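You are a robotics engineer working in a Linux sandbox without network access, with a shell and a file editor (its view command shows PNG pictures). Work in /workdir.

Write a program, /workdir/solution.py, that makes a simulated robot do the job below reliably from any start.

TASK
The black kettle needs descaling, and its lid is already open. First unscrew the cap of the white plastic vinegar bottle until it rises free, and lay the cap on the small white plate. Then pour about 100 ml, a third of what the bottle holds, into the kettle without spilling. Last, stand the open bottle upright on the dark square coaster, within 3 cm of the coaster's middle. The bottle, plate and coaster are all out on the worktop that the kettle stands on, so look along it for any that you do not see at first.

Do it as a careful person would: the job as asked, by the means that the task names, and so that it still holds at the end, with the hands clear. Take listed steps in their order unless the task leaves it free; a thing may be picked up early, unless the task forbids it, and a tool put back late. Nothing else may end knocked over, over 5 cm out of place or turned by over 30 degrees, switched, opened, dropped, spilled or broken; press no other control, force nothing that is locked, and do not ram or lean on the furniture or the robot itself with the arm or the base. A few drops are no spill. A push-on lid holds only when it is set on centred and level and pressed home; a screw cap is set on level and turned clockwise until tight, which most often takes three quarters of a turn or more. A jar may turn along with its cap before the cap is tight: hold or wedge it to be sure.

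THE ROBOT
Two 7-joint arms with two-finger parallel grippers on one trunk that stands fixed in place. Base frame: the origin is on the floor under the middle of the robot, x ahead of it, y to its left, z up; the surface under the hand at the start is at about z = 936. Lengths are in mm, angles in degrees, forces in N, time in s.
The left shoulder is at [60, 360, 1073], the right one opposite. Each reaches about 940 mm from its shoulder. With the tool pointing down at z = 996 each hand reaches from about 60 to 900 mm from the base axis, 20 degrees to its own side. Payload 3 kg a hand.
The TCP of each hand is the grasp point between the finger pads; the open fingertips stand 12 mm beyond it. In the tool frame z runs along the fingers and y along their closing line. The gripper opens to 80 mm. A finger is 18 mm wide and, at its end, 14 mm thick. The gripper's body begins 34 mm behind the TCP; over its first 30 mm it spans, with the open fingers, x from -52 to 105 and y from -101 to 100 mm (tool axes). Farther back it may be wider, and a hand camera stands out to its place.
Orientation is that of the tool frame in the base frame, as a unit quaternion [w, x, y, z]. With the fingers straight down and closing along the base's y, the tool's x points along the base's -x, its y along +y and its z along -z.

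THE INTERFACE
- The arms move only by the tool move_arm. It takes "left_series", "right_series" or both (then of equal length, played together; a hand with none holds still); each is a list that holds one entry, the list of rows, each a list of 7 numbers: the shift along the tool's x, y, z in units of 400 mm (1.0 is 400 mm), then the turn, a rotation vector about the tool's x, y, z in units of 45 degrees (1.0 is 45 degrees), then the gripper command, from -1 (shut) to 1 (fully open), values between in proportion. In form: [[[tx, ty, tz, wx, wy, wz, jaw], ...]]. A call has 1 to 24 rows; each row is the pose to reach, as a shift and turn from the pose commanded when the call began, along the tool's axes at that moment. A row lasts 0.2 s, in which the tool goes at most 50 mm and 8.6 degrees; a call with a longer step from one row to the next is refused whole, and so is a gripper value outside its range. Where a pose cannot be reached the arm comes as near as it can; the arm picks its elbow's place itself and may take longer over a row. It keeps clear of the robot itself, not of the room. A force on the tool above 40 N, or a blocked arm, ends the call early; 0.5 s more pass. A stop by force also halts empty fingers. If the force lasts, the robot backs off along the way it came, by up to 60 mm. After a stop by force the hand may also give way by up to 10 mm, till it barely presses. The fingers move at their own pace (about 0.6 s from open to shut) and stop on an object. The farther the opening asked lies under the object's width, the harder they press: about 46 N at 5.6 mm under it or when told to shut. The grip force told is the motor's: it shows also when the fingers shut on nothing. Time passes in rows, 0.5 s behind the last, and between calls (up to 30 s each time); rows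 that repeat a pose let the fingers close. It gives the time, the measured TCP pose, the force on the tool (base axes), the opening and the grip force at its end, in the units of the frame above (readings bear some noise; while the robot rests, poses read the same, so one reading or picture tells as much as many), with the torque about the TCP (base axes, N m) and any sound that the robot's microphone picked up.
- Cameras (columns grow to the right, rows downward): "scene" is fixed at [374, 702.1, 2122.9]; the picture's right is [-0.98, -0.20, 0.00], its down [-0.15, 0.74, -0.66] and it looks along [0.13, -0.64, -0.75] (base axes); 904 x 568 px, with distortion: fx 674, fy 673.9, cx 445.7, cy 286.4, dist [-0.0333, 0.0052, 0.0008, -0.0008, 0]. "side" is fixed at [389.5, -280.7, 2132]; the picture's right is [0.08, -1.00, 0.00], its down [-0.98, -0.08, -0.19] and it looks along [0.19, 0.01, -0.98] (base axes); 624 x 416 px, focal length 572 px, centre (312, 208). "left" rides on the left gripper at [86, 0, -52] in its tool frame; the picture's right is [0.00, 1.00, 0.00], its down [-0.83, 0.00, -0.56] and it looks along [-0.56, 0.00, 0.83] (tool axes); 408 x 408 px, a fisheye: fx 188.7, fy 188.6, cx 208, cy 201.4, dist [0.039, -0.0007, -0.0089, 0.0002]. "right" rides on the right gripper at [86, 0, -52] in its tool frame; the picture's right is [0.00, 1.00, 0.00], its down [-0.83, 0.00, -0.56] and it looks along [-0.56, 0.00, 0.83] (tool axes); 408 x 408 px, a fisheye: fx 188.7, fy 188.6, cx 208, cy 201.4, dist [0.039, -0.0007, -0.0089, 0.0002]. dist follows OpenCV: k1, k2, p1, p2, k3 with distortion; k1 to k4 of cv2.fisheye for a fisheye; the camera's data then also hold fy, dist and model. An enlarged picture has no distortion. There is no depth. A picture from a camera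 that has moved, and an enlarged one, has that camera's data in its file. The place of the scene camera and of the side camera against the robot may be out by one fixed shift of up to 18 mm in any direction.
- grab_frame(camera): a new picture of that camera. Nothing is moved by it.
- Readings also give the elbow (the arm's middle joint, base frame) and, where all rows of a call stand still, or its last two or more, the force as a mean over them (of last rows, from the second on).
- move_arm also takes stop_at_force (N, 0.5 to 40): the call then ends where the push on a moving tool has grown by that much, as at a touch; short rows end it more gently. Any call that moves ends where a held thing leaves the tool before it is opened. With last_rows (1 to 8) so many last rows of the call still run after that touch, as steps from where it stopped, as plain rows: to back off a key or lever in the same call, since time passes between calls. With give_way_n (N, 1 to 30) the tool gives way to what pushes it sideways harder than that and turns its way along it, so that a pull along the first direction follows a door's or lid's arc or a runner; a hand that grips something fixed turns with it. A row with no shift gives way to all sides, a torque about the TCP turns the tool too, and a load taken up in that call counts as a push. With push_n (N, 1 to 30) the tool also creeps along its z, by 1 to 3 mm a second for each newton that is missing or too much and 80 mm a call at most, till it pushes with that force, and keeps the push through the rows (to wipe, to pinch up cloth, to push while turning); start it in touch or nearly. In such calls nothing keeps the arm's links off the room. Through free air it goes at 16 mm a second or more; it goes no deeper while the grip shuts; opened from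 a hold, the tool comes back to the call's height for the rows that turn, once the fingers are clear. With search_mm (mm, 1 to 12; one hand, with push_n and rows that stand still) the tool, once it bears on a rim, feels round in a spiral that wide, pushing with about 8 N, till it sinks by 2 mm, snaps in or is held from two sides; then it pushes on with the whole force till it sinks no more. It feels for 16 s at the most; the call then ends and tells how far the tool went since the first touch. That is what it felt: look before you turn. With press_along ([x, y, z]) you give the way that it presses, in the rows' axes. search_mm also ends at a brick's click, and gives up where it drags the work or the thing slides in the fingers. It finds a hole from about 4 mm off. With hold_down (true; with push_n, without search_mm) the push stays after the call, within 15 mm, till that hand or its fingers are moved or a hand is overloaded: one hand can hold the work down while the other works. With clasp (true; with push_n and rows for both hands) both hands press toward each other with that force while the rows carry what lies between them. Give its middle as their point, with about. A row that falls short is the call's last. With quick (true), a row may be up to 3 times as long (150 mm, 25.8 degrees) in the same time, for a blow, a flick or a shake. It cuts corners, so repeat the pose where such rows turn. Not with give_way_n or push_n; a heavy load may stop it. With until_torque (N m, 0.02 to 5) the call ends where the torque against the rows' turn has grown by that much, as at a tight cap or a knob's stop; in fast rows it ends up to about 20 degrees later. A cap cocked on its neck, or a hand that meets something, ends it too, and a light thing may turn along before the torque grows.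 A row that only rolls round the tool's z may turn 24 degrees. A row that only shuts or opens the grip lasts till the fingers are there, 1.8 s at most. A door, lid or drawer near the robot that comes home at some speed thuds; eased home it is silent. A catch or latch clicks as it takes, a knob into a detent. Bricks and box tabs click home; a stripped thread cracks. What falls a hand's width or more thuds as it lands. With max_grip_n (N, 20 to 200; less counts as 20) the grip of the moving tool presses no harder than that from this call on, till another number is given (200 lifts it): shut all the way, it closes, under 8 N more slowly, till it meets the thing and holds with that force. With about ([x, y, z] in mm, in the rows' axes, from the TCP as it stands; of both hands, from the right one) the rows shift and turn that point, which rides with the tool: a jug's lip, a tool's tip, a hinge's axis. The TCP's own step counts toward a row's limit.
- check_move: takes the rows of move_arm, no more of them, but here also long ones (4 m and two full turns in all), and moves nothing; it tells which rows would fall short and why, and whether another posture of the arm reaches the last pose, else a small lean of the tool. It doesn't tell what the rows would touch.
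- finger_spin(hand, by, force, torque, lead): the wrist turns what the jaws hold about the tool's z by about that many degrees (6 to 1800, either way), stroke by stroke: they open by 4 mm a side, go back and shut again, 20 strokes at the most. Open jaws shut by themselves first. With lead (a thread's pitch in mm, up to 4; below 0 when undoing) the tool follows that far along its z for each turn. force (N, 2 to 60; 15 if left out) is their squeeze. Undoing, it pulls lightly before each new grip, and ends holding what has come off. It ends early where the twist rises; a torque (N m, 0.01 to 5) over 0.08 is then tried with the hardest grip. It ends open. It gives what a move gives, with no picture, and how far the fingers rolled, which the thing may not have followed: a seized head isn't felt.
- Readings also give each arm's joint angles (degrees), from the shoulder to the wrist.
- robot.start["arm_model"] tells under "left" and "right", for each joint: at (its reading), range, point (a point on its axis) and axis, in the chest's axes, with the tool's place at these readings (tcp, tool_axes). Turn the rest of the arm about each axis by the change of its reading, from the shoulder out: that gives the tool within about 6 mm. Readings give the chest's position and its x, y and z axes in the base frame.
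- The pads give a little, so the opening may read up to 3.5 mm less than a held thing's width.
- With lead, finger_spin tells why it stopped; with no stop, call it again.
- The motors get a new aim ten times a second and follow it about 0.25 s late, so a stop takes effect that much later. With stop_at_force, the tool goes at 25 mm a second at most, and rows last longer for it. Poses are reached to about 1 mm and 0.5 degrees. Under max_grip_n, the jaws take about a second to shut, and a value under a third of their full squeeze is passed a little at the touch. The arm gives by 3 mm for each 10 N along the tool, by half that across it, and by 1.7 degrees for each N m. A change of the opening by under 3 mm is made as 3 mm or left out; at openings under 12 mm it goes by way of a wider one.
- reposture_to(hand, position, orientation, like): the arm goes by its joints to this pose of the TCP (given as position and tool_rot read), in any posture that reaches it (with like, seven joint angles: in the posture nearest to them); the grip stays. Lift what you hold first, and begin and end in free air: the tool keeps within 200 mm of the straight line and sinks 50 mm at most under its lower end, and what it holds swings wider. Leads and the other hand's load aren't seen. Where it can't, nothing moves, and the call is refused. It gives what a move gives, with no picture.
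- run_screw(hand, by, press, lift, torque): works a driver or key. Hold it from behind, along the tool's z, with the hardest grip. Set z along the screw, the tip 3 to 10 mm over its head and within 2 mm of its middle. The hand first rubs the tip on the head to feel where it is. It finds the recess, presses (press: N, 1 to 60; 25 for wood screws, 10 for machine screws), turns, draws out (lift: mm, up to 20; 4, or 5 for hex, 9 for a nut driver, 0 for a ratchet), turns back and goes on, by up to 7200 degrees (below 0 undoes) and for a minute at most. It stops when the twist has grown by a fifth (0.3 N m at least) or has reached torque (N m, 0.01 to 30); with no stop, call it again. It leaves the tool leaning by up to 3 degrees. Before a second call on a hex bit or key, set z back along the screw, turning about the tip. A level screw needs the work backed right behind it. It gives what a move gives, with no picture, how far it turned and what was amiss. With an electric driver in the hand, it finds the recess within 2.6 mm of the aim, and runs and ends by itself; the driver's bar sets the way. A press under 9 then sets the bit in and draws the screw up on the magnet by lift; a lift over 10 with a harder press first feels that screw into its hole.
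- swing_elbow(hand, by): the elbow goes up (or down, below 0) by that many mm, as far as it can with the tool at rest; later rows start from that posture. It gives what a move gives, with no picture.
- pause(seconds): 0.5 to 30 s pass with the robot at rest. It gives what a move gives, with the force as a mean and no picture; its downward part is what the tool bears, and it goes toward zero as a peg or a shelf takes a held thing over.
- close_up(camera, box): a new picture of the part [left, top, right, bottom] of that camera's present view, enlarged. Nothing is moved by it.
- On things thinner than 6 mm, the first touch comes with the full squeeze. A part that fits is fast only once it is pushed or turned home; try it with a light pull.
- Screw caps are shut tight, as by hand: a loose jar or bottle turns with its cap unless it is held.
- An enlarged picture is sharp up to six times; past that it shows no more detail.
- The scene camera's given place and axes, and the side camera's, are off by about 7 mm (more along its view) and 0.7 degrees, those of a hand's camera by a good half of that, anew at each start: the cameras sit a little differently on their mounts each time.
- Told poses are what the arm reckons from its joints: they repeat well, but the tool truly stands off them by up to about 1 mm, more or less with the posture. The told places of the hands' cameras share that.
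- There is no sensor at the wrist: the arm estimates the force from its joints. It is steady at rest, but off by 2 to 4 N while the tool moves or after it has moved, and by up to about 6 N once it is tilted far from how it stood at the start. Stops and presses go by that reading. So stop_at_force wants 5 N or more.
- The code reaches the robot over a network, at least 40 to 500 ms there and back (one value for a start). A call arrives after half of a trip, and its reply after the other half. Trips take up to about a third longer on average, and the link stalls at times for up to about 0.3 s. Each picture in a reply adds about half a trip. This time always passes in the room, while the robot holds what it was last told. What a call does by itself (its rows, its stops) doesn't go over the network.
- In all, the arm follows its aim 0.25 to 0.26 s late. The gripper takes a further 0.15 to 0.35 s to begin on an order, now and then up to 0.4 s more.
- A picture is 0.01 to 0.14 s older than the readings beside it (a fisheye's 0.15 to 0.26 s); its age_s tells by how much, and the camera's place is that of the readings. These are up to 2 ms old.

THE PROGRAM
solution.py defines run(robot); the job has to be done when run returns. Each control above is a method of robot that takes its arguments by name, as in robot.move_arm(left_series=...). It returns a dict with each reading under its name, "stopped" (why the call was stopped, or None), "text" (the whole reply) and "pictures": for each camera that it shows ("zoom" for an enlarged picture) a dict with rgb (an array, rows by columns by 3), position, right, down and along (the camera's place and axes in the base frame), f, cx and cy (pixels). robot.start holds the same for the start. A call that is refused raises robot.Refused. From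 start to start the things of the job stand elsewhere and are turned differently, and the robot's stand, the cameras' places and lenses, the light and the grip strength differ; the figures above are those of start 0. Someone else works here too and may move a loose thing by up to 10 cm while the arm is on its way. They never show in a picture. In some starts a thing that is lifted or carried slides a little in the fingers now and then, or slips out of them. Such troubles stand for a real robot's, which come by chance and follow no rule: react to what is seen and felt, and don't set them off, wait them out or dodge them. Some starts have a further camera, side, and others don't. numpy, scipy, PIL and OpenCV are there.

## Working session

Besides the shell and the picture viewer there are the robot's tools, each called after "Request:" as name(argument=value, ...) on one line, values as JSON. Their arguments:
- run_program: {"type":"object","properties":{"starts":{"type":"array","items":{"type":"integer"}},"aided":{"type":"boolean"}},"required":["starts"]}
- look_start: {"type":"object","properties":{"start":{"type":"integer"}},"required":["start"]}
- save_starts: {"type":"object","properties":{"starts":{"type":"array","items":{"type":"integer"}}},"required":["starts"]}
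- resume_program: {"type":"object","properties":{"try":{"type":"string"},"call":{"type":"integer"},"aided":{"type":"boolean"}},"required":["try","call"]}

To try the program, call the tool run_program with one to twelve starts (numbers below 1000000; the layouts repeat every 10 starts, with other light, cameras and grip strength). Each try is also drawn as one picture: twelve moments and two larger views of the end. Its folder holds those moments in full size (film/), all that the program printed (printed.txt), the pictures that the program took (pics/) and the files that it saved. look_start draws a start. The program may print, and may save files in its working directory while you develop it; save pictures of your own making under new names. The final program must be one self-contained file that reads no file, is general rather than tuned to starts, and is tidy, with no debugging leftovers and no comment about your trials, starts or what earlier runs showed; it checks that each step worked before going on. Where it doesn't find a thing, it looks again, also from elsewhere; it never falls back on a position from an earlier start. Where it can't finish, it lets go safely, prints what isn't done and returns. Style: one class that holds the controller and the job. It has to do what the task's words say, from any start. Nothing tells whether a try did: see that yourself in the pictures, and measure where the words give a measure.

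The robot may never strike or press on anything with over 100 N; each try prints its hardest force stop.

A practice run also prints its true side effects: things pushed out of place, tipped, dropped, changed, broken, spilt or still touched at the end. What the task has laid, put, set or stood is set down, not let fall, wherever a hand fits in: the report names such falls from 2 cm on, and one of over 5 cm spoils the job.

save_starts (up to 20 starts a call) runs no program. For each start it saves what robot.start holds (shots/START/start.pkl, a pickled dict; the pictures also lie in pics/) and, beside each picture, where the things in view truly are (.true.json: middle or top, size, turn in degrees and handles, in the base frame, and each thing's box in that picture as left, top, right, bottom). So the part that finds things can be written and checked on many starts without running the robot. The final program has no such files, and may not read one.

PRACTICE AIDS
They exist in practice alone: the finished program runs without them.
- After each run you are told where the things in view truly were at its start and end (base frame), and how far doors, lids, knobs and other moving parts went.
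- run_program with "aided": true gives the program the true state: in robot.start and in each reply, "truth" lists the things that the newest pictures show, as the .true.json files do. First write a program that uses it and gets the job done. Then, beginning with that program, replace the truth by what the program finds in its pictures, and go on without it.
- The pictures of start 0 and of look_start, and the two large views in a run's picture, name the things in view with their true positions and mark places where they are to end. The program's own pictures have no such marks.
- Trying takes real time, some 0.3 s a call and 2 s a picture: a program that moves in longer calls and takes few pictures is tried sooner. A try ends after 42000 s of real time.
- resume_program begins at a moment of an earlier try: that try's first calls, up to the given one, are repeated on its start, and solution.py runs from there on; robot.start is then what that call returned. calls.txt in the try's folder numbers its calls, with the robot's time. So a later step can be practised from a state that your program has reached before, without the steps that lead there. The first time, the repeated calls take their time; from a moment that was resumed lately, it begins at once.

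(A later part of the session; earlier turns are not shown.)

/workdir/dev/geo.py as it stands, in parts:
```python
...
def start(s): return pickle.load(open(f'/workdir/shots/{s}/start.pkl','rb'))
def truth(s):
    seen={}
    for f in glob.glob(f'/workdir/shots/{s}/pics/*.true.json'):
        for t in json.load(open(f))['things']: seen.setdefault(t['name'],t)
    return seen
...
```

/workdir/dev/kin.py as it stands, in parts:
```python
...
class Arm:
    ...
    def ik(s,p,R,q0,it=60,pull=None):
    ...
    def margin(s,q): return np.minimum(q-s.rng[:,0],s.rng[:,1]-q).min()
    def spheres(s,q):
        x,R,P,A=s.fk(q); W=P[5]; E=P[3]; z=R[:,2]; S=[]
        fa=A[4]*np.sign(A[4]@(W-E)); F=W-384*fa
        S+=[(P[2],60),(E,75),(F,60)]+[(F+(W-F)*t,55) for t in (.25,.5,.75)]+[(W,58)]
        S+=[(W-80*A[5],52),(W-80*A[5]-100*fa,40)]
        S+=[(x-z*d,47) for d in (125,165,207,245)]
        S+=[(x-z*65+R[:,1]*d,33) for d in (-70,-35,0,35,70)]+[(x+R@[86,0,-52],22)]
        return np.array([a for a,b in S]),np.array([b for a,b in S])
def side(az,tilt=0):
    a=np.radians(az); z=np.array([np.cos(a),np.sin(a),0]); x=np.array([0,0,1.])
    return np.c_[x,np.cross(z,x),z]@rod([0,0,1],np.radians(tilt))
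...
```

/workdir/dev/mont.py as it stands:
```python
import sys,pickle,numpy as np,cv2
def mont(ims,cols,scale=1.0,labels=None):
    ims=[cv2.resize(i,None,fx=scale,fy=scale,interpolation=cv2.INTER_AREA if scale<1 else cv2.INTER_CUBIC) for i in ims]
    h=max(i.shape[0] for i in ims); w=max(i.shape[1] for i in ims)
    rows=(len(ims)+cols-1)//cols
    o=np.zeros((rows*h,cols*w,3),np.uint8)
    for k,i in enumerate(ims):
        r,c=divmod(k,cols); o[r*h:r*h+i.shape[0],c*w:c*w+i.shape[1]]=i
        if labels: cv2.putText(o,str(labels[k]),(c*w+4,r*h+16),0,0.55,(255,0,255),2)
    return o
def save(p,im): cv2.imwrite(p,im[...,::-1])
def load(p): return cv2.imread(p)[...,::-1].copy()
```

View /workdir/view/a.png

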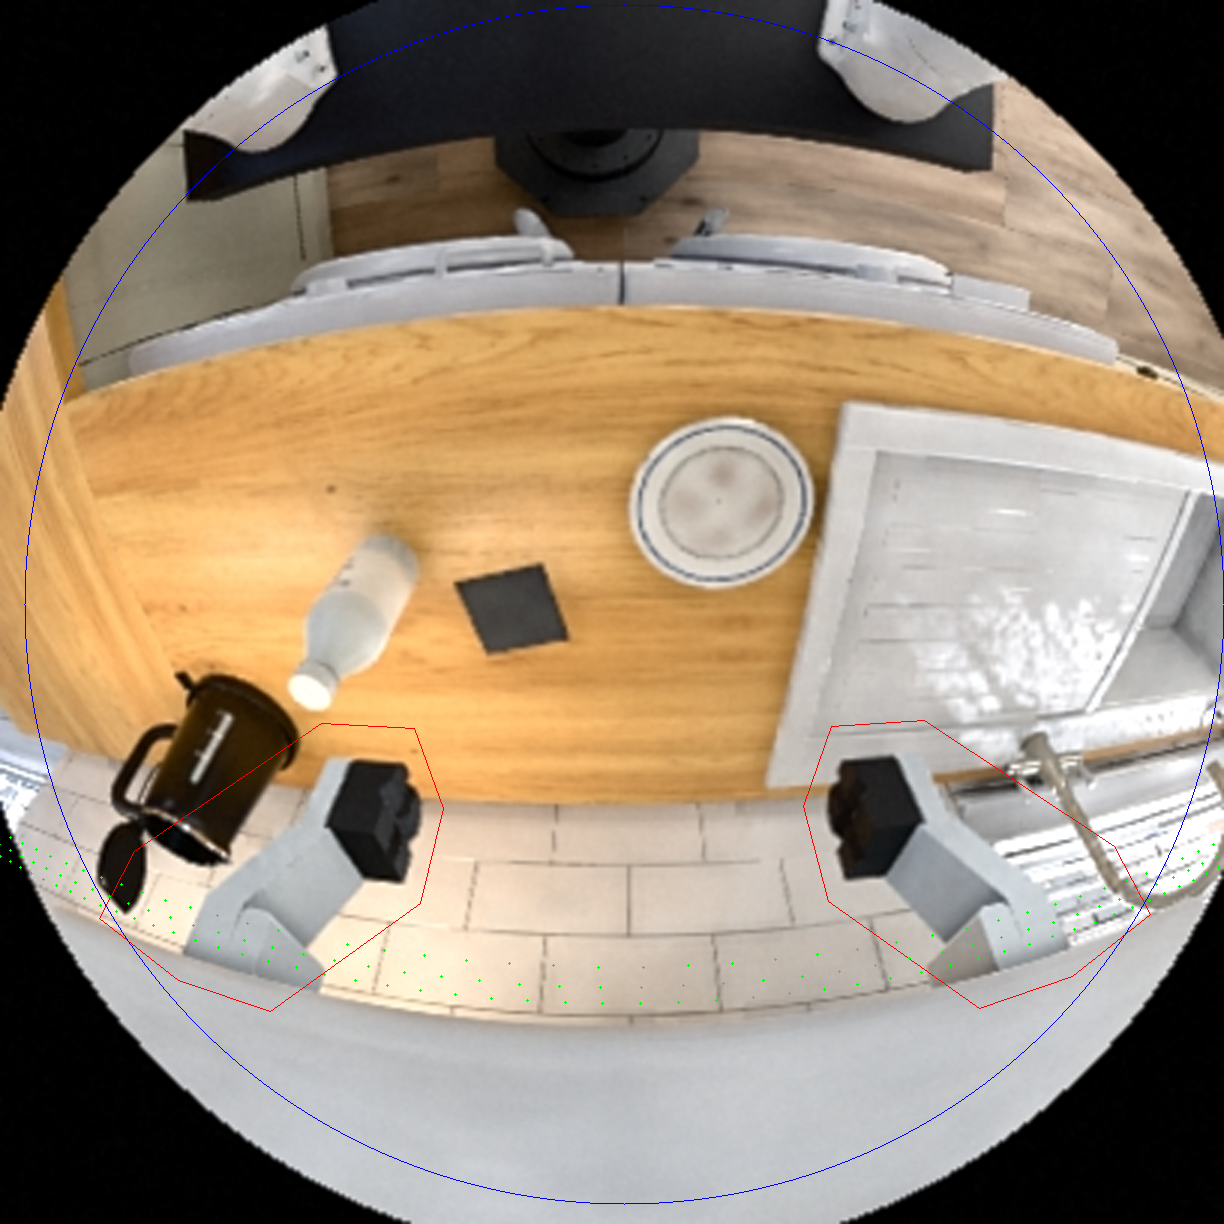

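```bash
mkdir -p /workdir/dev/parts; cd /workdir; cat > dev/parts/a_vision.py <<'E'
"""Descaling the kettle: uncap the vinegar, pour 100 ml into the kettle, stand the bottle on the coaster.

The right hand holds the bottle from the side, the left hand works the cap from above. Things are found by
fitting their outlines in the hand cameras' pictures, and the pour is metered by the bottle's loss of weight.
Lengths are in mm, angles in degrees, forces in N, volumes in ml.
"""
from types import SimpleNamespace

import cv2
import numpy as np
from scipy.ndimage import map_coordinates
from scipy.optimize import least_squares
from scipy.spatial.transform import Rotation

X, Y, UP = np.eye(3)
TABLE_Z = 936.0
WORKTOP = np.array([[340.0, -760.0], [1000.0, 420.0]])

CAMERA_PLACE = np.array([86.0, 0.0, -52.0])
CAMERA_AXES = np.array([[0, 1, 0], [-0.8277, 0, -0.5612], [-0.5612, 0, 0.8277]]).T
OPEN_PAD = np.array([[9, 40, 8.7], [9, 48.9, 8.7], [9, 48.9, -5.7], [-9, 48.7, -5.6], [-9, 41, -5.4]])
FINGER = np.array([[x, y, z] for x in (-11, 11) for y, z in ((-2, 13), (14, 13), (-2, -7), (12, -34), (32, -22))])

BOTTLE_PROFILE = [(0, 31), (2, 34), (6, 36), (120, 36), (127, 35), (134, 32), (168, 14.5), (188, 14.5)]
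BOTTLE_HEIGHT = 188.0
KETTLE_HEIGHT = 212.0


def turn(axis, degrees):
    return Rotation.from_rotvec(np.radians(degrees) * np.asarray(axis, float)).as_matrix()


def bearing(vector):
    return np.degrees(np.arctan2(vector[1], vector[0]))


def revolve(profile, centre=(0, 0, 0), axes=np.eye(3)):
    """Points on the surface that a (height, radius) profile sweeps round the z axis."""
    angles = np.linspace(0, 2 * np.pi, 48, endpoint=False)
    return np.array([[r * np.cos(a), r * np.sin(a), z] for z, r in profile for a in angles]) @ axes.T + centre


def block(xs, ys, zs):
    """All points with these coordinates."""
    return np.array([[x, y, z] for x in xs for y in ys for z in zs], float)


# A shape is the picture layer it stands out in, its convex parts, points inside it and points just outside it.
# The x axis of these last two is turned toward the camera.
BODY_PARTS = [revolve(BOTTLE_PROFILE[:7]), revolve([(168, 14.5), (188, 15)]), revolve([(170.5, 17.5), (172.5, 17.5)])]
BOTTLE_INSIDE = np.vstack([block([0], [-25, 0, 25], range(5, 130, 20)), block([0], [0], [145, 165, 180])])
BOTTLE_OUTSIDE = np.vstack([block([0], [-52, 52], range(5, 130, 20)), block([52], [-20, 0, 20], [0])])
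SHAPES = {
    "bottle": ("pale", BODY_PARTS + [revolve([(175, 18), (191, 18)])], BOTTLE_INSIDE, BOTTLE_OUTSIDE),
    "open bottle": ("pale", BODY_PARTS, BOTTLE_INSIDE, BOTTLE_OUTSIDE),
    "cap": ("pale", [revolve([(0, 18), (16, 18)])], revolve([(8, 4), (8, 11)])[::6], revolve([(8, 30)])[::4]),
    "plate": ("pale", [revolve([(0, 50), (15, 83), (17, 83)])],
              revolve([(10, 30), (14, 66)])[::4], revolve([(14, 100)])[::2]),
    "coaster": ("dark", [block([-48, 48], [-48, 48], [0, 6])],
                revolve([(6, 15), (6, 38)])[::4], revolve([(6, 78)])[::2]),
    "kettle": ("dark", [revolve([(16, 78), (212, 58)]), revolve([(0, 86), (16, 86), (22, 80)]),
                        revolve([(-3, 57), (3, 57)], (54, 0, 272), turn(Y, 82)),
                        block([118, 139], [-11, 11], [70, 180]), block([55, 125], [-11, 11], [180, 198])],
               np.vstack([block([0], [-48, 0, 48], range(20, 200, 35)), block([68], [-20, 20], [15])]),
               np.vstack([block([0], [-106, 106], [10, 30]), block([75], [-75, 75], [0]), block([106], [-30, 30], [0])])),
}
KETTLE_LID_SIDE = np.vstack([block([128], [0], range(80, 190, 15)), block([54], [-35, 0, 35], [255, 272, 290])])


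def project(view, points):
    """Fisheye pixels of points."""
    local = (points - view.eye) @ view.axes
    off_axis = np.hypot(local[..., 0], local[..., 1]) + 1e-9
    angle = np.minimum(np.arctan2(off_axis, local[..., 2]), 1.5)
    radius = angle * np.polyval([*view.dist[::-1], 1.0], angle ** 2)
    return local[..., :2] * (radius / off_axis)[..., None] * view.focal + view.centre


def sample(layer, pixels):
    return map_coordinates(layer, np.moveaxis(pixels[..., ::-1], -1, 0), order=1, cval=np.nan)


def mean_seen(values):
    """Mean over the last axis of what is not hidden, and the share that is not."""
    seen = np.isfinite(values)
    return np.nansum(values, axis=-1) / np.maximum(seen.sum(-1), 1), seen.mean(-1)


def wood_colour(picture):
    rgb = picture["rgb"].astype(float)
    red, blue = rgb[..., 0], rgb[..., 2]
    return np.median(rgb[(red - blue > 0.25 * (red + blue)) & (red > 70)], axis=0)


def make_view(picture, wood):
    """A picture as two layers, both near 0 on the wooden worktop, with its camera placed in the tool frame."""
    red, _, blue = np.moveaxis(picture["rgb"] / wood[0], 2, 0)
    return SimpleNamespace(layers={"pale": blue - red * wood[2] / wood[0], "dark": 1 - red},
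                           eye=CAMERA_PLACE, axes=CAMERA_AXES, dist=list(picture["dist"]),
                           focal=np.array([picture["f"], picture["fy"]]),
                           centre=np.array([picture["cx"], picture["cy"]]))


def moved(view, position, rotation):
    """The same view with its camera carried from a frame with this pose into that frame's parent."""
    return SimpleNamespace(**{**vars(view), "eye": position + rotation @ view.eye, "axes": rotation @ view.axes})


def hide(view, parts):
    """Blank these convex parts, and what lies outside the lens's circle."""
    rows, columns = np.indices(view.layers["pale"].shape)
    mask = (np.hypot(columns - view.centre[0], rows - view.centre[1]) > 1.13 * view.focal[0]).astype(np.uint8)
    for part in parts:
        outline, _ = silhouette([part], view.eye, 2.0)
        cv2.fillPoly(mask, [np.round(project(view, outline)).astype(np.int32)], 1)
    view.layers = {name: np.where(mask, np.nan, layer) for name, layer in view.layers.items()}


def trace(corners, spacing):
    """Evenly spaced points along a polyline, and its direction at each."""
    legs = np.diff(corners, axis=0)
    lengths = np.linalg.norm(legs, axis=1) + 1e-9
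    ends = np.cumsum(lengths)
    along = np.arange(spacing / 2, ends[-1], spacing)
    leg = np.searchsorted(ends, along)
    tangents = legs[leg] / lengths[leg, None]
    return corners[leg + 1] - tangents * (ends[leg] - along)[:, None], tangents


def silhouette(parts, eye, spacing):
    """Points and tangents of the outline that convex parts together show to the eye, clockwise in a picture."""
    facing = Rotation.align_vectors([np.vstack(parts).mean(0) - eye], [UP])[0].as_matrix()

    def flatten(points):
        local = (points - eye) @ facing
        return (1000 * local[:, :2] / np.maximum(local[:, 2:], 1.0)).astype(np.float32)

    hulls = [part[cv2.convexHull(flatten(part), returnPoints=False)[:, 0]] for part in parts]
    polygons = [flatten(hull) for hull in hulls]
    outline = []
    for hull, own in zip(hulls, polygons):
        points, tangents = trace(np.vstack([hull, hull[:1]]), spacing)
        free = [all(other is own or cv2.pointPolygonTest(other, (float(u), float(v)), False) < 0 for other in polygons)
                for u, v in flatten(points)]
        outline.append(np.hstack([points, tangents])[free])
    return np.split(np.vstack(outline), 2, axis=1)


def find_edges(view, layer, points, tangents, reach):
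    """Near each outline point, the pixel where the layer falls outward, the normal and the edge's weight."""
    pixels = project(view, points)
    along = project(view, points + 0.1 * tangents) - pixels
    normals = along[:, ::-1] * [1, -1] / (np.linalg.norm(along, axis=1, keepdims=True) + 1e-12)
    steps = np.arange(-reach - 2, reach + 2.01, 0.5)
    values = sample(view.layers[layer], pixels[:, None] + steps[:, None] * normals[:, None])
    window = np.lib.stride_tricks.sliding_window_view(values, 9, axis=1)
    fall = np.nan_to_num(window @ (np.array([1, 1, 1, 0.6, 0, -0.6, -1, -1, -1]) / 3.6))
    offsets = steps[4:-4]
    best = 1 + np.argmax((fall * (1 - 0.4 * (offsets / reach) ** 2))[:, 1:-1], axis=1)
    before, peak, after = (fall[np.arange(len(best)), best + k] for k in (-1, 0, 1))
    offset = offsets[best] + 0.25 * np.clip((before - after) / np.minimum(before - 2 * peak + after, -1e-6), -2, 2)
    weight = np.clip((peak - 0.04) / 0.08, 0, 1) * (peak >= np.maximum(before, after))
    seen = np.isfinite(values[:, 2 * reach:-2 * reach]).all(axis=1)
    return (pixels + offset[:, None] * normals)[seen], normals[seen], weight[seen], seen


def fit_outline(views, layer, outline_from, pose_of, guess, reaches=(10, 6, 3, 2)):
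    """Refine the parameters of pose_of until an outline lies on the pictures' edges.

    outline_from gives the outline for an eye in the thing's own frame. Also returns the share that found an edge.
    """
    guess = params = np.array(guess, float)
    for reach in reaches:
        position, rotation = pose_of(params)
        matches = []
        for view in views:
            points, tangents = outline_from((view.eye - position) @ rotation)
            *edges, seen = find_edges(view, layer, points @ rotation.T + position, tangents @ rotation.T, reach)
            matches.append((view, points[seen], *edges))

        def gaps(trial):
            position, rotation = pose_of(trial)
            return np.concatenate([weight * ((project(view, points @ rotation.T + position) - edge) * normal).sum(1)
                                   for view, points, edge, normal, weight in matches] + [0.01 * (trial - guess)])

        params = least_squares(gaps, params, loss="cauchy", f_scale=reach / 4, max_nfev=20).x
    weights = np.concatenate([match[-1] for match in matches])
    return params, (weights * (abs(gaps(params)[:len(weights)]) < 1.3 * weights)).sum() / max(len(weights), 20)


def calibrate(view):
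    """The camera's true place and axes in the tool frame, from where it sees the black pads of the open jaws."""
    outline = [np.vstack(halves) for halves in zip(trace(OPEN_PAD, 1.0), trace((OPEN_PAD * [1, -1, 1])[::-1], 1.0))]

    def pads_pose(params):
        roll = turn(CAMERA_AXES[:, 2], -params[3])
        return CAMERA_PLACE - roll @ (CAMERA_PLACE + params[:3]), roll

    params, support = fit_outline([view], "dark", lambda eye: outline, pads_pose, np.zeros(4), (14, 8, 4, 2, 2))
    return CAMERA_PLACE + params[:3], CAMERA_AXES @ turn(UP, params[3]), support


def likeness(views, name, places):
    """How well a thing standing at each of these places would explain the pictures, from 0 to 1."""
    layer, _, inside, outside = SHAPES[name]
    total, weights = 0.0, 0.0
    for view in views:
        toward = (view.eye - places) * [1, 1, 0]
        toward /= np.linalg.norm(toward, axis=1, keepdims=True) + 1e-9
        axes = np.stack([toward, np.cross(UP, toward), np.broadcast_to(UP, toward.shape)], axis=1)
        shade = np.clip((view.layers[layer] - 0.08) / 0.16 if layer == "pale" else (view.layers[layer] - 0.4) / 0.2, 0, 1)
        (within, seen_in), (around, seen_out) = (mean_seen(sample(shade, project(view, places[:, None] + probes @ axes)))
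                                                 for probes in (inside, outside))
        total += seen_in * seen_out * within * (1 - around)
        weights += seen_in * seen_out
    return total / np.maximum(weights, 0.6)


def locate(views, name, area=WORKTOP, base=TABLE_Z):
    """The foot position and the yaw of a thing that stands within area, or None."""
    layer, parts, _, _ = SHAPES[name]
    places = block(*(np.arange(low, high, 10.0) for low, high in area.T), [base])
    scores = likeness(views, name, places)
    for _ in range(3):
        place = places[np.argmax(scores)]
        if scores.max() < 0.35:
            break
        yaws = {"coaster": range(0, 90, 15), "kettle": [lid_bearing(views, place)]}.get(name, [0])
        fits = [fit_outline(views, layer, lambda eye: silhouette(parts, eye, 4.0),
                            lambda params: (np.array([*params[:2], base]), turn(UP, params[2] if yaw else 0)),
                            [*place[:2], yaw]) for yaw in yaws]
        (x, y, yaw), support = max(fits, key=lambda fit: fit[1])
        if support > 0.4:
            return SimpleNamespace(foot=np.array([x, y, base]), yaw=yaw, support=support, score=scores.max())
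        scores[np.linalg.norm(places - place, axis=1) < 30] = 0
    return None


def lid_bearing(views, place):
    """The side on which a kettle at this place has its handle and its open lid."""
    yaws = np.arange(-265, 95, 10)
    probes = place + np.array([KETTLE_LID_SIDE @ turn(UP, yaw).T for yaw in yaws])
    scores = 0.0
    for view in views:
        bare = SimpleNamespace(**vars(view))
        hide(bare, [SHAPES["kettle"][1][0] * [1.1, 1.1, 1.05] + place])
        scores += np.nansum(np.clip((sample(bare.layers["dark"], project(bare, probes)) - 0.4) / 0.2, -0.3, 1), axis=1)
    return yaws[np.argmax(scores)]


def own_parts(width):
    """The gripper's parts that its own camera sees, in the tool frame."""
    fingers = [(FINGER + Y * width / 2) * [1, side, 1] for side in (1, -1)]
    return fingers + [block([-60, 22], [y, y + 75], [-34, -90]) for y in (-150, -75, 0, 75)]
E
cat > dev/t1.py <<'E'
import sys,time; sys.path[:0]=['/workdir/dev','/workdir/dev/parts']
from a_vision import *
import geo
from mont import *
np.set_printoptions(precision=1,suppress=True,linewidth=200)
NM={'kettle':'electric kettle','bottle':'white vinegar bottle','coaster':'slate coaster','plate':'used plate'}
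def tr(t,n):
    c=np.array(t[NM[n]]['centre'][:2])
    return c+31.5*np.array([np.cos(np.radians(75)),np.sin(np.radians(75))]) if n=='kettle' else c
def views(d):
    V=[]
    for h in('left','right'):
        pic=d['pictures'][h]; v=make_view(pic,wood_colour(pic)); v.eye,v.axes,v.sup=calibrate(v); hide(v,own_parts(80)); v.rgb=pic['rgb']
        w,x,y,z=d[h+'_tool_rot']; V.append(moved(v,np.array(d[h+'_position']),Rotation.from_quat([x,y,z,w]).as_matrix()))
    return V
def overlay(v,things,s=2):
    im=v.rgb.copy(); im[np.isnan(v.layers['pale'])]//=2
    im=cv2.resize(im,None,fx=s,fy=s,interpolation=cv2.INTER_CUBIC)
    for n,f in things.items():
        if f is None: continue
        R=turn(UP,f.yaw) if not hasattr(f,'R') else f.R
        P,_=silhouette([p@R.T+f.foot for p in SHAPES[n][1]],v.eye,5)
        for u in project(v,P): cv2.circle(im,tuple(int(round(a)) for a in (u+.5)*s-.5),1,(255,0,0),-1)
    return im
if __name__=='__main__':
  ims=[]
  for s in range(20):
    t0=time.time(); d=geo.start(s); t=geo.truth(s); V=views(d); o='%2d %.2f %.2f'%(s,V[0].sup,V[1].sup); F={}
    for n in NM:
        f=F[n]=locate(V,n)
        o+=' | %s '%n[0]+('None' if f is None else '%12s %4.0f %.2f %.2f'%(f.foot[:2]-tr(t,n),f.yaw,f.score,f.support))
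    print(o,'%.1fs'%(time.time()-t0))
    if s in (0,5): ims+=[overlay(v,F) for v in V]
  save('/workdir/view/a.png',mont(ims,2))
E
python3 dev/t1.py
```

```text
 0 0.77 0.79 | k  [-9.3 -0.1]  -98 0.96 0.40 | b  [-3.9  0.1]    0 0.97 0.76 | c  [-5.6  0.4]   11 0.64 0.51 | p  [-6.8 -0.8]    0 0.93 0.74 0.5s
 1 0.86 0.72 | k  [-4.6  2.7] -102 1.00 0.58 | b  [-7.  -0.9]    0 1.00 0.76 | c  [-4.8 -2. ]   53 1.00 0.71 | p  [-5.  -3.7]    0 0.81 0.63 0.5s
 2 0.74 0.78 | k  [-8.4 -2.4] -100 1.00 0.42 | b  [-3.7 -2. ]    0 0.99 0.66 | c  [-4.9 -2.3]   41 1.00 0.63 | p  [-6.2 -2.4]    0 0.68 0.45 0.5s
 3 0.87 0.83 | k  [-1.   1.2] -103 1.00 0.43 | b    [0.2 1.8]    0 0.98 0.66 | c  [-2.3  0.2]   45 1.00 0.65 | p  [-2.6 -1.7]    0 0.84 0.59 0.5s
 4 0.81 0.81 | k  [-8.4 -0.2] -102 1.00 0.60 | b  [-4.7 -2.4]    0 0.98 0.81 | c  [-5.2 -3.6]   14 1.00 0.60 | p  [-4.1 -4.2]    0 0.89 0.72 0.5s
 5 0.80 0.85 | k [-11.1   1.5] -109 1.00 0.41 | b [-18.1  -3.7]    0 1.00 0.53 | c [-11.7  -4.6]   50 0.99 0.64 | p  [-7.2 -3.8]    0 1.00 0.48 0.5s
 6 0.86 0.82 | k  [-4.3  0.9] -101 0.98 0.57 | b  [-2.6 -1.4]    0 1.00 0.84 | c  [-1.  -1.7]   -8 1.00 0.87 | p  [-1.8 -3. ]    0 1.00 0.74 0.5s
 7 0.77 0.73 | k  [-2.  -1.6] -103 0.99 0.47 | b  [ 2.1 -4.9]    0 1.00 0.60 | c  [-3.8 -3.5]   81 1.00 0.55 | p  [-3.9 -1.9]    0 1.00 0.56 0.5s
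 8 0.78 0.70 | k  [-3.3 -3. ] -105 1.00 0.63 | b  [-2.3 -3.7]    0 1.00 0.72 | c  [-2.2 -5.4]   53 0.99 0.77 | p  [-0.7 -5.6]    0 0.88 0.75 0.5s
 9 0.81 0.85 | k  [-5.7  6.7] -104 0.94 0.50 | b  [-3.8  3.7]    0 1.00 0.70 | c  [-3.5  6.1]   37 1.00 0.62 | p  [ 0.3 -0.9]    0 0.99 0.55 0.5s
10 0.77 0.82 | k  [-5.3 -0. ] -100 0.98 0.46 | b  [-1.7 -2.1]    0 0.97 0.63 | c  [-6.1  0.2]  103 0.99 0.56 | p  [-6.7 -1.4]    0 0.99 0.62 0.5s
11 0.85 0.76 | k  [-3.7 -2.8]  -99 0.97 0.51 | b  [-2.9 -3.2]    0 1.00 0.79 | c  [-1.8 -2.7]   52 1.00 0.74 | p  [-2.7 -4.7]    0 0.82 0.62 0.5s
12 0.71 0.82 | k  [ 4.6 -4.3] -107 0.94 0.43 | b  [ 1.1 -0. ]    0 0.98 0.63 | c  [-0.3 -0.9]   43 0.99 0.56 | p  [ 2.2 -2.5]    0 0.67 0.43 0.5s
13 0.82 0.77 | k  [-3.8 -0.4] -100 0.99 0.54 | b  [-1.4 -1.2]    0 0.97 0.77 | c  [-1.3 -1.5]   44 1.00 0.81 | p  [-0.6 -3.8]    0 0.85 0.69 0.5s
14 0.77 0.87 | k  [-3.8 -2.4] -103 1.00 0.52 | b  [-2.3 -2.9]    0 1.00 0.62 | c  [ 7.3 -8.1]   12 0.88 0.48 | p  [ 2.7 -4.9]    0 0.86 0.55 0.5s
15 0.77 0.86 | k  [-7.2 -2.5] -102 0.96 0.53 | b  [ 0.2 -1.7]    0 1.00 0.67 | c  [-4.7 -2.5]   52 0.99 0.61 | p  [-3.4 -2.6]    0 1.00 0.71 0.5s
16 0.85 0.81 | k  [-1.1  3.1] -104 0.98 0.48 | b  [-1.5  2.2]    0 1.00 0.68 | c  [-2.7  0.9]   -8 1.00 0.65 | p  [-2.6  0.8]    0 1.00 0.65 0.5s
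17 0.80 0.83 | k None | b  [-2.3  2.9]    0 1.00 0.77 | c  [-4.   2.3]   81 1.00 0.80 | p  [-3.5  0.5]    0 1.00 0.65 0.6s
18 0.65 0.93 | k  [-3.5 -3.3] -102 1.00 0.47 | b  [-0.5 -3.1]    0 0.99 0.66 | c  [-1.5 -2.6]   53 0.98 0.75 | p  [-2.1 -3.5]    0 0.83 0.58 0.5s
19 0.77 0.80 | k  [-0.9 -3.1] -107 0.79 0.40 | b  [-0.7 -5.8]    0 1.00 0.74 | c  [-2.9 -5.6]   36 0.99 0.60 | p  [-3.7 -3.7]    0 0.99 0.58 0.5s
```

View /workdir/view/a.png

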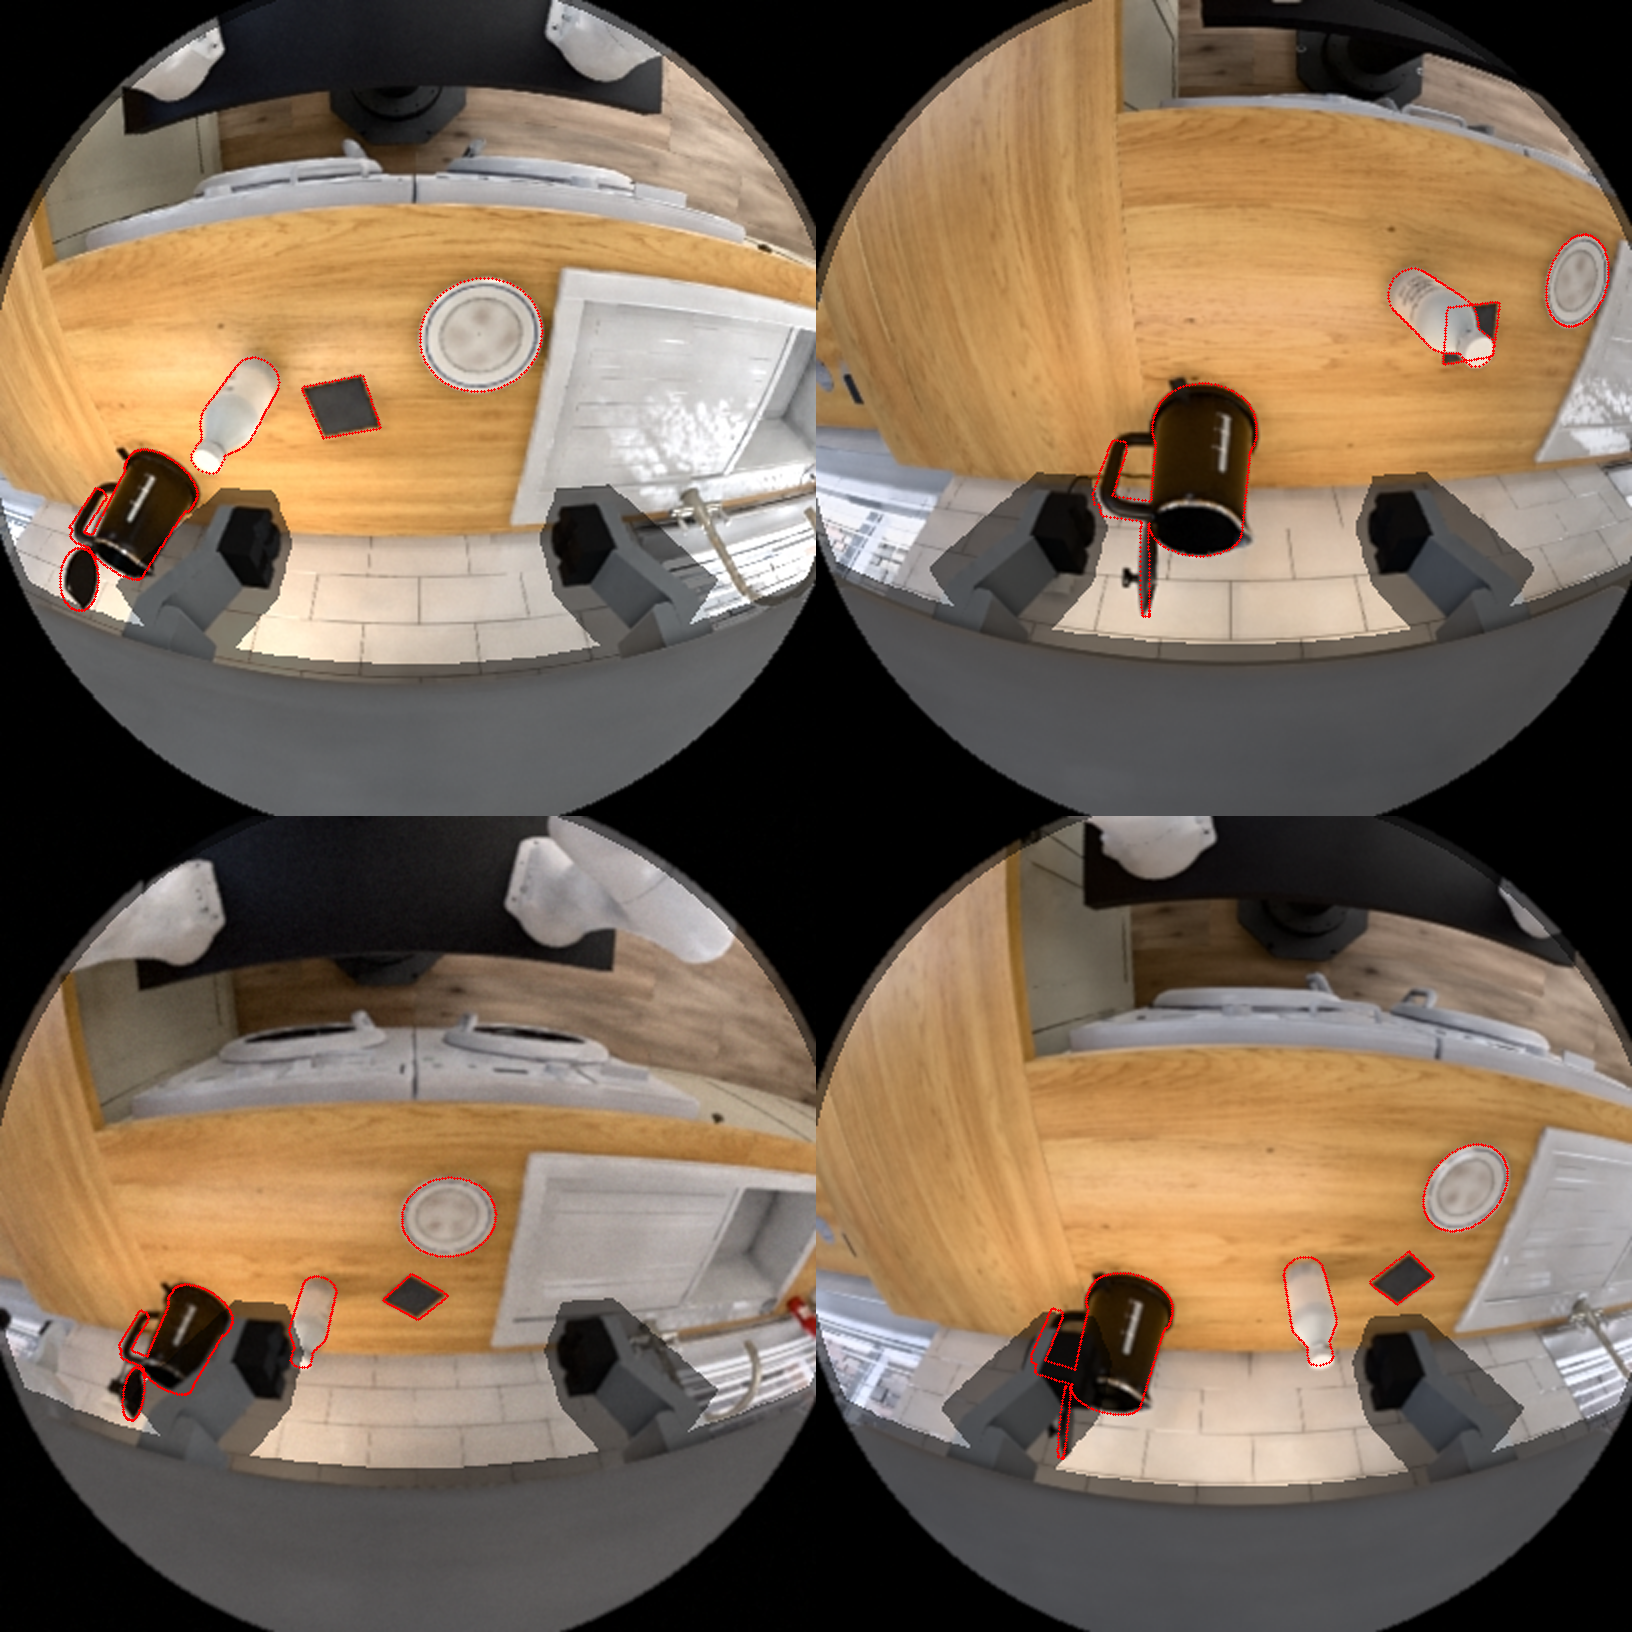

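```bash
cd /workdir; cat > dev/t2.py <<'E'
from t1 import *
np.set_printoptions(precision=4)
A=[];P=[]
for s in range(20):
    d=geo.start(s)
    for h in('left','right'):
        pic=d['pictures'][h]; w,x,y,z=d[h+'_tool_rot']; R=Rotation.from_quat([x,y,z,w]).as_matrix()
        A.append(R.T@np.array([pic['right'],pic['down'],pic['along']]).T); P.append(R.T@(np.array(pic['position'])-d[h+'_position']))
print(np.mean(A,0),np.std(A,0),np.mean(P,0),np.std(P,0)); print(pic['right'],pic['down'],pic['position'])
np.set_printoptions(precision=2)
for sh in (0,0.5):
  E={}
  for s in range(20):
    d=geo.start(s); t=geo.truth(s)
    for h in('left','right'): d['pictures'][h]['cx']-=sh; d['pictures'][h]['cy']-=sh
    V=views(d)
    for v,h in zip(V,'lr'):
      for n in NM:
        c=tr(t,n); f=locate([v],n,np.array([c-60,c+60]))
        if f: E.setdefault(h+' '+n,[]).append([*(f.foot[:2]-c),f.support,f.score])
  for k,e in E.items(): print(sh,k,len(e),np.median(e,0),np.std(e,0),np.min(e,0)[2:])
E
cd dev; python3 t2.py
```

```text
[[ 0.0005 -0.8269 -0.5624]
 [ 1.      0.0006  0.    ]
 [ 0.0003 -0.5624  0.8269]] [[0.0009 0.0005 0.0008]
 [0.     0.0009 0.001 ]
 [0.0009 0.0008 0.0005]] [ 86.352    0.0151 -51.6667] [0.7207 0.7147 0.1826]
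[ 0.0013  1.     -0.002 ] [0.8274 0.     0.5618] [ 425.3 -472.3 1438.8]
0 l kettle 19 [-3.06 -0.93  0.55  0.96] [4.86 5.98 0.05 0.18] [0.45 0.38]
0 l bottle 20 [-2.87 -1.15  0.79  1.  ] [4.01 2.89 0.05 0.02] [0.68 0.93]
0 l coaster 20 [-2.14 -1.9   0.78  1.  ] [4.39 2.85 0.07 0.  ] [0.57 1.  ]
0 l plate 20 [-2.54 -2.32  0.8   0.98] [3.45 1.93 0.13 0.1 ] [0.55 0.67]
0 r kettle 20 [-6.2  -0.95  0.59  1.  ] [2.82 3.08 0.09 0.05] [0.42 0.81]
0 r bottle 20 [-3.42 -2.05  0.82  1.  ] [2.18 2.29 0.04 0.01] [0.76 0.97]
0 r plate 20 [-2.39 -4.45  0.7   0.87] [2.78 2.35 0.12 0.11] [0.48 0.67]
0 r coaster 19 [-3.16 -3.15  0.78  1.  ] [2.59 3.1  0.08 0.03] [0.55 0.85]
0.5 l kettle 19 [0.04 0.26 0.55 0.99] [4.87 6.   0.05 0.19] [0.45 0.38]
0.5 l bottle 20 [-0.95  0.08  0.81  1.  ] [3.91 2.8  0.06 0.02] [0.65 0.94]
0.5 l coaster 20 [-0.44 -0.91  0.79  1.  ] [4.19 2.76 0.05 0.  ] [0.69 0.98]
0.5 l plate 20 [-1.73 -1.44  0.79  0.98] [3.4  1.95 0.15 0.1 ] [0.48 0.67]
0.5 r kettle 20 [-3.85  0.17  0.59  1.  ] [2.92 3.11 0.08 0.03] [0.41 0.89]
0.5 r bottle 20 [-1.87 -0.69  0.82  1.  ] [2.16 2.28 0.04 0.01] [0.74 0.97]
0.5 r plate 20 [-1.01 -2.72  0.63  0.86] [2.71 2.48 0.11 0.11] [0.49 0.67]
0.5 r coaster 19 [-1.76 -1.61  0.79  1.  ] [2.49 3.19 0.07 0.03] [0.56 0.85]
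```

```bash
cd /workdir; python3 - <<'E'
import re
p='dev/parts/a_vision.py'; s=open(p).read()
s=s.replace("[[0, 1, 0], [-0.8277, 0, -0.5612], [-0.5612, 0, 0.8277]]","[[0, 1, 0], [-0.8269, 0, -0.5624], [-0.5624, 0, 0.8269]]")
s=s.replace('centre=np.array([picture["cx"], picture["cy"]]))','centre=np.array([picture["cx"], picture["cy"]]) - 0.5)')
open(p,'w').write(s)
E
cat > dev/pourgeo.py <<'E'
import sys; sys.path[:0]=['/workdir/dev','/workdir/dev/parts']
from kin import *
from a_vision import turn,UP,revolve,block,BOTTLE_PROFILE,X,Y
from scipy.spatial import cKDTree
np.set_printoptions(precision=0,suppress=True,linewidth=200)
A=Arm('right'); q0=np.array([27,-20,19,143,-83,90,-56.])
NOM=np.array([[0,0,1.],[0,-1,0],[1,0,0]])  # bottle axes in the tool frame
def dense(prof,n=40):
    z,r=np.array(prof,float).T; t=np.linspace(0,len(z)-1,n*len(z)); return list(zip(np.interp(t,range(len(z)),z),np.interp(t,range(len(z)),r)))
bot=revolve(dense([(0,0)]+BOTTLE_PROFILE[:7]+[(171,17.5),(173,15),(188,15)],10))
body=revolve(dense([(0,86),(22,80),(212,59),(212,50)],30))
spout=block(np.linspace(-82,-58,6),np.linspace(-15,15,5),np.linspace(190,214,4))
lid=revolve([(h,r) for h in(-4,4) for r in range(0,60,6)],(54,0,272),turn(Y,82))
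g=lambda a,b,c: block(*[np.linspace(u,v,int((v-u)/4)+2) for u,v in(a,b,c)])
hand=np.vstack([g((-32,32),(-101,101),(-110,-34)),g((-52,0),(-40,40),(-90,-34)),g((60,107),(-23,23),(-80,-34))])
fing=np.vstack([g((-10,10),(34,50),(-10,12)),g((-10,10),(-50,-34),(-10,12)),g((-10,10),(40,68),(-34,-10)),g((-10,10),(-68,-40),(-34,-10))])
PATH=np.array([(0,215,150),(30,135,135),(50,75,108),(62,38,84),(70,16,68),(80,8,55),(92,8,47)],float)
def at(K,az,t,sd=8,H=72,ahead=5):
    back,hi=(np.interp(t,PATH[:,0],PATH[:,i]) for i in(1,2))
    F=turn(UP,az); lip=K+UP*212+F@[-sd,-back,hi]
    Rb=F@turn(X,-t); foot=lip-Rb[:,2]*188; R=Rb@NOM.T
    return foot,Rb,foot-R@[-H,0,ahead],R
if __name__=='__main__':
  for K in ([795,-540,936],[795,-440,936],[845,-490,936],[895,-440,936]):
    K=np.array(K,float); Rk=turn(UP,-105); tb=cKDTree(np.vstack([body,spout])@Rk.T+K); tl=cKDTree(lid@Rk.T+K)
    for az in (-100,-90,-80):
      print('K',K,az); q=q0.copy()
      _,_,p1,R1=at(K,az,0)
      for u in np.linspace(0,1,10): q,e=A.ik(np.array([480,-220,1200])*(1-u)+u*p1,side(-50*(1-u)+az*u),q,it=20)
      for t in (0,30,50,56,62,70,76,84,92,98):
        f,Rb,p,R=at(K,az,t); q,e=A.ik(p,R,q,it=40); C,r=A.spheres(q)
        cup=np.min(np.hypot(np.maximum(K[0]-142-C[:,0],0),np.maximum(1370-C[:,2],0))-r)
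        B=bot@Rb.T+f; Hh=hand@R.T+p; Fg=fing@R.T+p
        if az==-100 and K[1]==-540 or t in(0,70,98): print('  t',t,'e%.3f'%e,'m%3d'%A.margin(q),q,'cup %3d'%cup,'bot-rim %3d bot-lid %3d hand-k %3d fing-k %3d hand-lid %3d'%(tb.query(B)[0].min(),tl.query(B)[0].min(),tb.query(Hh)[0].min(),tb.query(Fg)[0].min(),tl.query(Hh)[0].min()))
E
python3 dev/pourgeo.py
```

```text
K [ 795. -540.  936.] -100
  t 0 e0.000 m 59 [  8.   9.   2. 114. -79. 107. -55.] cup  40 bot-rim 116 bot-lid 129 hand-k  64 fing-k  93 hand-lid 107
  t 30 e0.000 m 64 [  7.  12.   2. 110. -80. 107. -87.] cup  29 bot-rim  97 bot-lid  88 hand-k  43 fing-k  72 hand-lid 105
  t 50 e0.000 m 70 [   6.   17.    2.  104.  -81.  106. -108.] cup  23 bot-rim  58 bot-lid  44 hand-k  26 fing-k  54 hand-lid  90
  t 56 e0.000 m 72 [   6.   19.    2.  101.  -81.  106. -115.] cup  24 bot-rim  43 bot-lid  35 hand-k  21 fing-k  47 hand-lid  89
  t 62 e0.000 m 73 [   6.   21.    2.   98.  -82.  106. -121.] cup  26 bot-rim  29 bot-lid  31 hand-k  16 fing-k  40 hand-lid  88
  t 70 e0.000 m 73 [   6.   24.    2.   95.  -82.  106. -130.] cup  28 bot-rim  14 bot-lid  24 hand-k  12 fing-k  32 hand-lid  89
  t 76 e0.000 m 72 [   6.   24.    2.   94.  -82.  106. -137.] cup  25 bot-rim  12 bot-lid  23 hand-k  17 fing-k  37 hand-lid  89
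  t 84 e0.000 m 63 [   5.   23.    2.   94.  -83.  106. -146.] cup  17 bot-rim  13 bot-lid  22 hand-k  26 fing-k  46 hand-lid  90
  t 92 e0.000 m 54 [   5.   23.    2.   93.  -83.  106. -155.] cup   7 bot-rim  17 bot-lid  21 hand-k  23 fing-k  56 hand-lid  90
  t 98 e0.000 m 46 [   5.   22.    2.   93.  -83.  106. -162.] cup  -3 bot-rim  24 bot-lid  20 hand-k  25 fing-k  62 hand-lid  89
K [ 795. -540.  936.] -90
  t 0 e0.000 m 49 [  6.   1.  -1. 124. -87.  94. -55.] cup  69 bot-rim 116 bot-lid 119 hand-k  64 fing-k  93 hand-lid  94
  t 70 e0.000 m 68 [   6.   16.   -1.  106.  -87.   93. -128.] cup  28 bot-rim  13 bot-lid  11 hand-k  11 fing-k  32 hand-lid  79
  t 98 e0.000 m 48 [   5.   14.   -1.  104.  -88.   94. -160.] cup   0 bot-rim  24 bot-lid   8 hand-k  25 fing-k  62 hand-lid  79
K [ 795. -540.  936.] -80
  t 0 e0.000 m 43 [  4.  -5.  -6. 131. -97.  81. -53.] cup  96 bot-rim 116 bot-lid 110 hand-k  64 fing-k  93 hand-lid  82
  t 70 e0.000 m 60 [   5.   10.   -5.  114.  -95.   81. -126.] cup  39 bot-rim  14 bot-lid   1 hand-k  11 fing-k  32 hand-lid  68
  t 98 e0.000 m 51 [   5.    8.   -5.  112.  -94.   81. -158.] cup  17 bot-rim  24 bot-lid   0 hand-k  25 fing-k  62 hand-lid  68
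K [ 795. -440.  936.] -100
  t 0 e0.000 m 61 [ 13.  14.   8. 108. -74. 117. -54.] cup  39 bot-rim 116 bot-lid 129 hand-k  64 fing-k  93 hand-lid 107
  t 70 e0.000 m 62 [  11.   28.    8.   89.  -80.  116. -131.] cup  28 bot-rim  14 bot-lid  24 hand-k  12 fing-k  32 hand-lid  89
  t 98 e0.000 m 46 [  10.   26.    8.   87.  -82.  117. -163.] cup  -3 bot-rim  24 bot-lid  20 hand-k  25 fing-k  62 hand-lid  89
K [ 795. -440.  936.] -90
  t 0 e0.000 m 54 [ 11.   4.   6. 120. -80. 105. -54.] cup  69 bot-rim 116 bot-lid 119 hand-k  64 fing-k  93 hand-lid  94
  t 70 e0.000 m 72 [  10.   19.    5.  102.  -84.  104. -129.] cup  29 bot-rim  13 bot-lid  11 hand-k  11 fing-k  32 hand-lid  79
  t 98 e0.000 m 48 [  10.   17.    6.  100.  -84.  104. -160.] cup   0 bot-rim  24 bot-lid   8 hand-k  25 fing-k  62 hand-lid  79
K [ 795. -440.  936.] -80
  t 0 e0.000 m 44 [ 10.  -3.   2. 129. -89.  91. -54.] cup  97 bot-rim 116 bot-lid 110 hand-k  64 fing-k  93 hand-lid  82
  t 70 e0.000 m 62 [  10.   12.    2.  111.  -89.   92. -127.] cup  40 bot-rim  14 bot-lid   1 hand-k  11 fing-k  32 hand-lid  68
  t 98 e0.000 m 50 [  10.   10.    2.  109.  -89.   92. -159.] cup  19 bot-rim  24 bot-lid   0 hand-k  25 fing-k  62 hand-lid  68
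K [ 845. -490.  936.] -100
  t 0 e0.000 m 66 [ 10.  19.   5. 101. -79. 112. -58.] cup  44 bot-rim 116 bot-lid 129 hand-k  64 fing-k  93 hand-lid 107
  t 70 e0.000 m 64 [   8.   35.    4.   78.  -83.  111. -135.] cup  32 bot-rim  14 bot-lid  24 hand-k  12 fing-k  32 hand-lid  89
  t 98 e0.000 m 41 [   8.   34.    4.   76.  -85.  111. -167.] cup   0 bot-rim  24 bot-lid  20 hand-k  25 fing-k  62 hand-lid  89
K [ 845. -490.  936.] -90
  t 0 e0.000 m 61 [  8.  10.   2. 113. -85.  99. -57.] cup  73 bot-rim 116 bot-lid 119 hand-k  64 fing-k  93 hand-lid  94
  t 70 e0.000 m 73 [   7.   26.    2.   92.  -86.   98. -132.] cup  32 bot-rim  13 bot-lid  11 hand-k  11 fing-k  32 hand-lid  79
  t 98 e0.000 m 45 [   7.   24.    2.   90.  -87.   99. -164.] cup   5 bot-rim  24 bot-lid   8 hand-k  25 fing-k  62 hand-lid  79
K [ 845. -490.  936.] -80
  t 0 e0.000 m 52 [  6.   4.  -2. 121. -93.  85. -55.] cup 100 bot-rim 116 bot-lid 110 hand-k  64 fing-k  93 hand-lid  82
  t 70 e0.000 m 72 [   7.   19.   -2.  102.  -92.   86. -129.] cup  44 bot-rim  14 bot-lid   1 hand-k  11 fing-k  32 hand-lid  68
  t 98 e0.000 m 47 [   7.   17.   -2.  100.  -92.   86. -161.] cup  23 bot-rim  24 bot-lid   0 hand-k  25 fing-k  62 hand-lid  68
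K [ 895. -440.  936.] -100
  t 0 e0.000 m 61 [ 13.  30.   6.  84. -80. 117. -63.] cup  53 bot-rim 116 bot-lid 129 hand-k  64 fing-k  93 hand-lid 107
  t 70 e0.000 m 47 [  12.   50.    4.   53.  -87.  115. -145.] cup  41 bot-rim  14 bot-lid  24 hand-k  12 fing-k  32 hand-lid  89
  t 98 e0.000 m 31 [  13.   51.    4.   49.  -88.  115. -177.] cup  13 bot-rim  24 bot-lid  20 hand-k  25 fing-k  62 hand-lid  89
K [ 895. -440.  936.] -90
  t 0 e0.000 m 74 [ 11.  20.   4.  99. -84. 104. -60.] cup  80 bot-rim 116 bot-lid 119 hand-k  64 fing-k  93 hand-lid  94
  t 70 e0.000 m 61 [  10.   37.    4.   75.  -87.  103. -138.] cup  40 bot-rim  13 bot-lid  11 hand-k  11 fing-k  32 hand-lid  79
  t 98 e0.000 m 39 [  10.   36.    4.   72.  -88.  103. -170.] cup  15 bot-rim  24 bot-lid   8 hand-k  25 fing-k  62 hand-lid  79
K [ 895. -440.  936.] -80
  t 0 e0.000 m 64 [  8.  13.   1. 109. -90.  90. -58.] cup 105 bot-rim 116 bot-lid 110 hand-k  64 fing-k  93 hand-lid  82
  t 70 e0.000 m 70 [   9.   29.    1.   88.  -91.   90. -134.] cup  51 bot-rim  14 bot-lid   1 hand-k  11 fing-k  32 hand-lid  68
  t 98 e0.000 m 43 [   9.   27.    1.   85.  -91.   90. -165.] cup  32 bot-rim  24 bot-lid   0 hand-k  25 fing-k  62 hand-lid  68
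```

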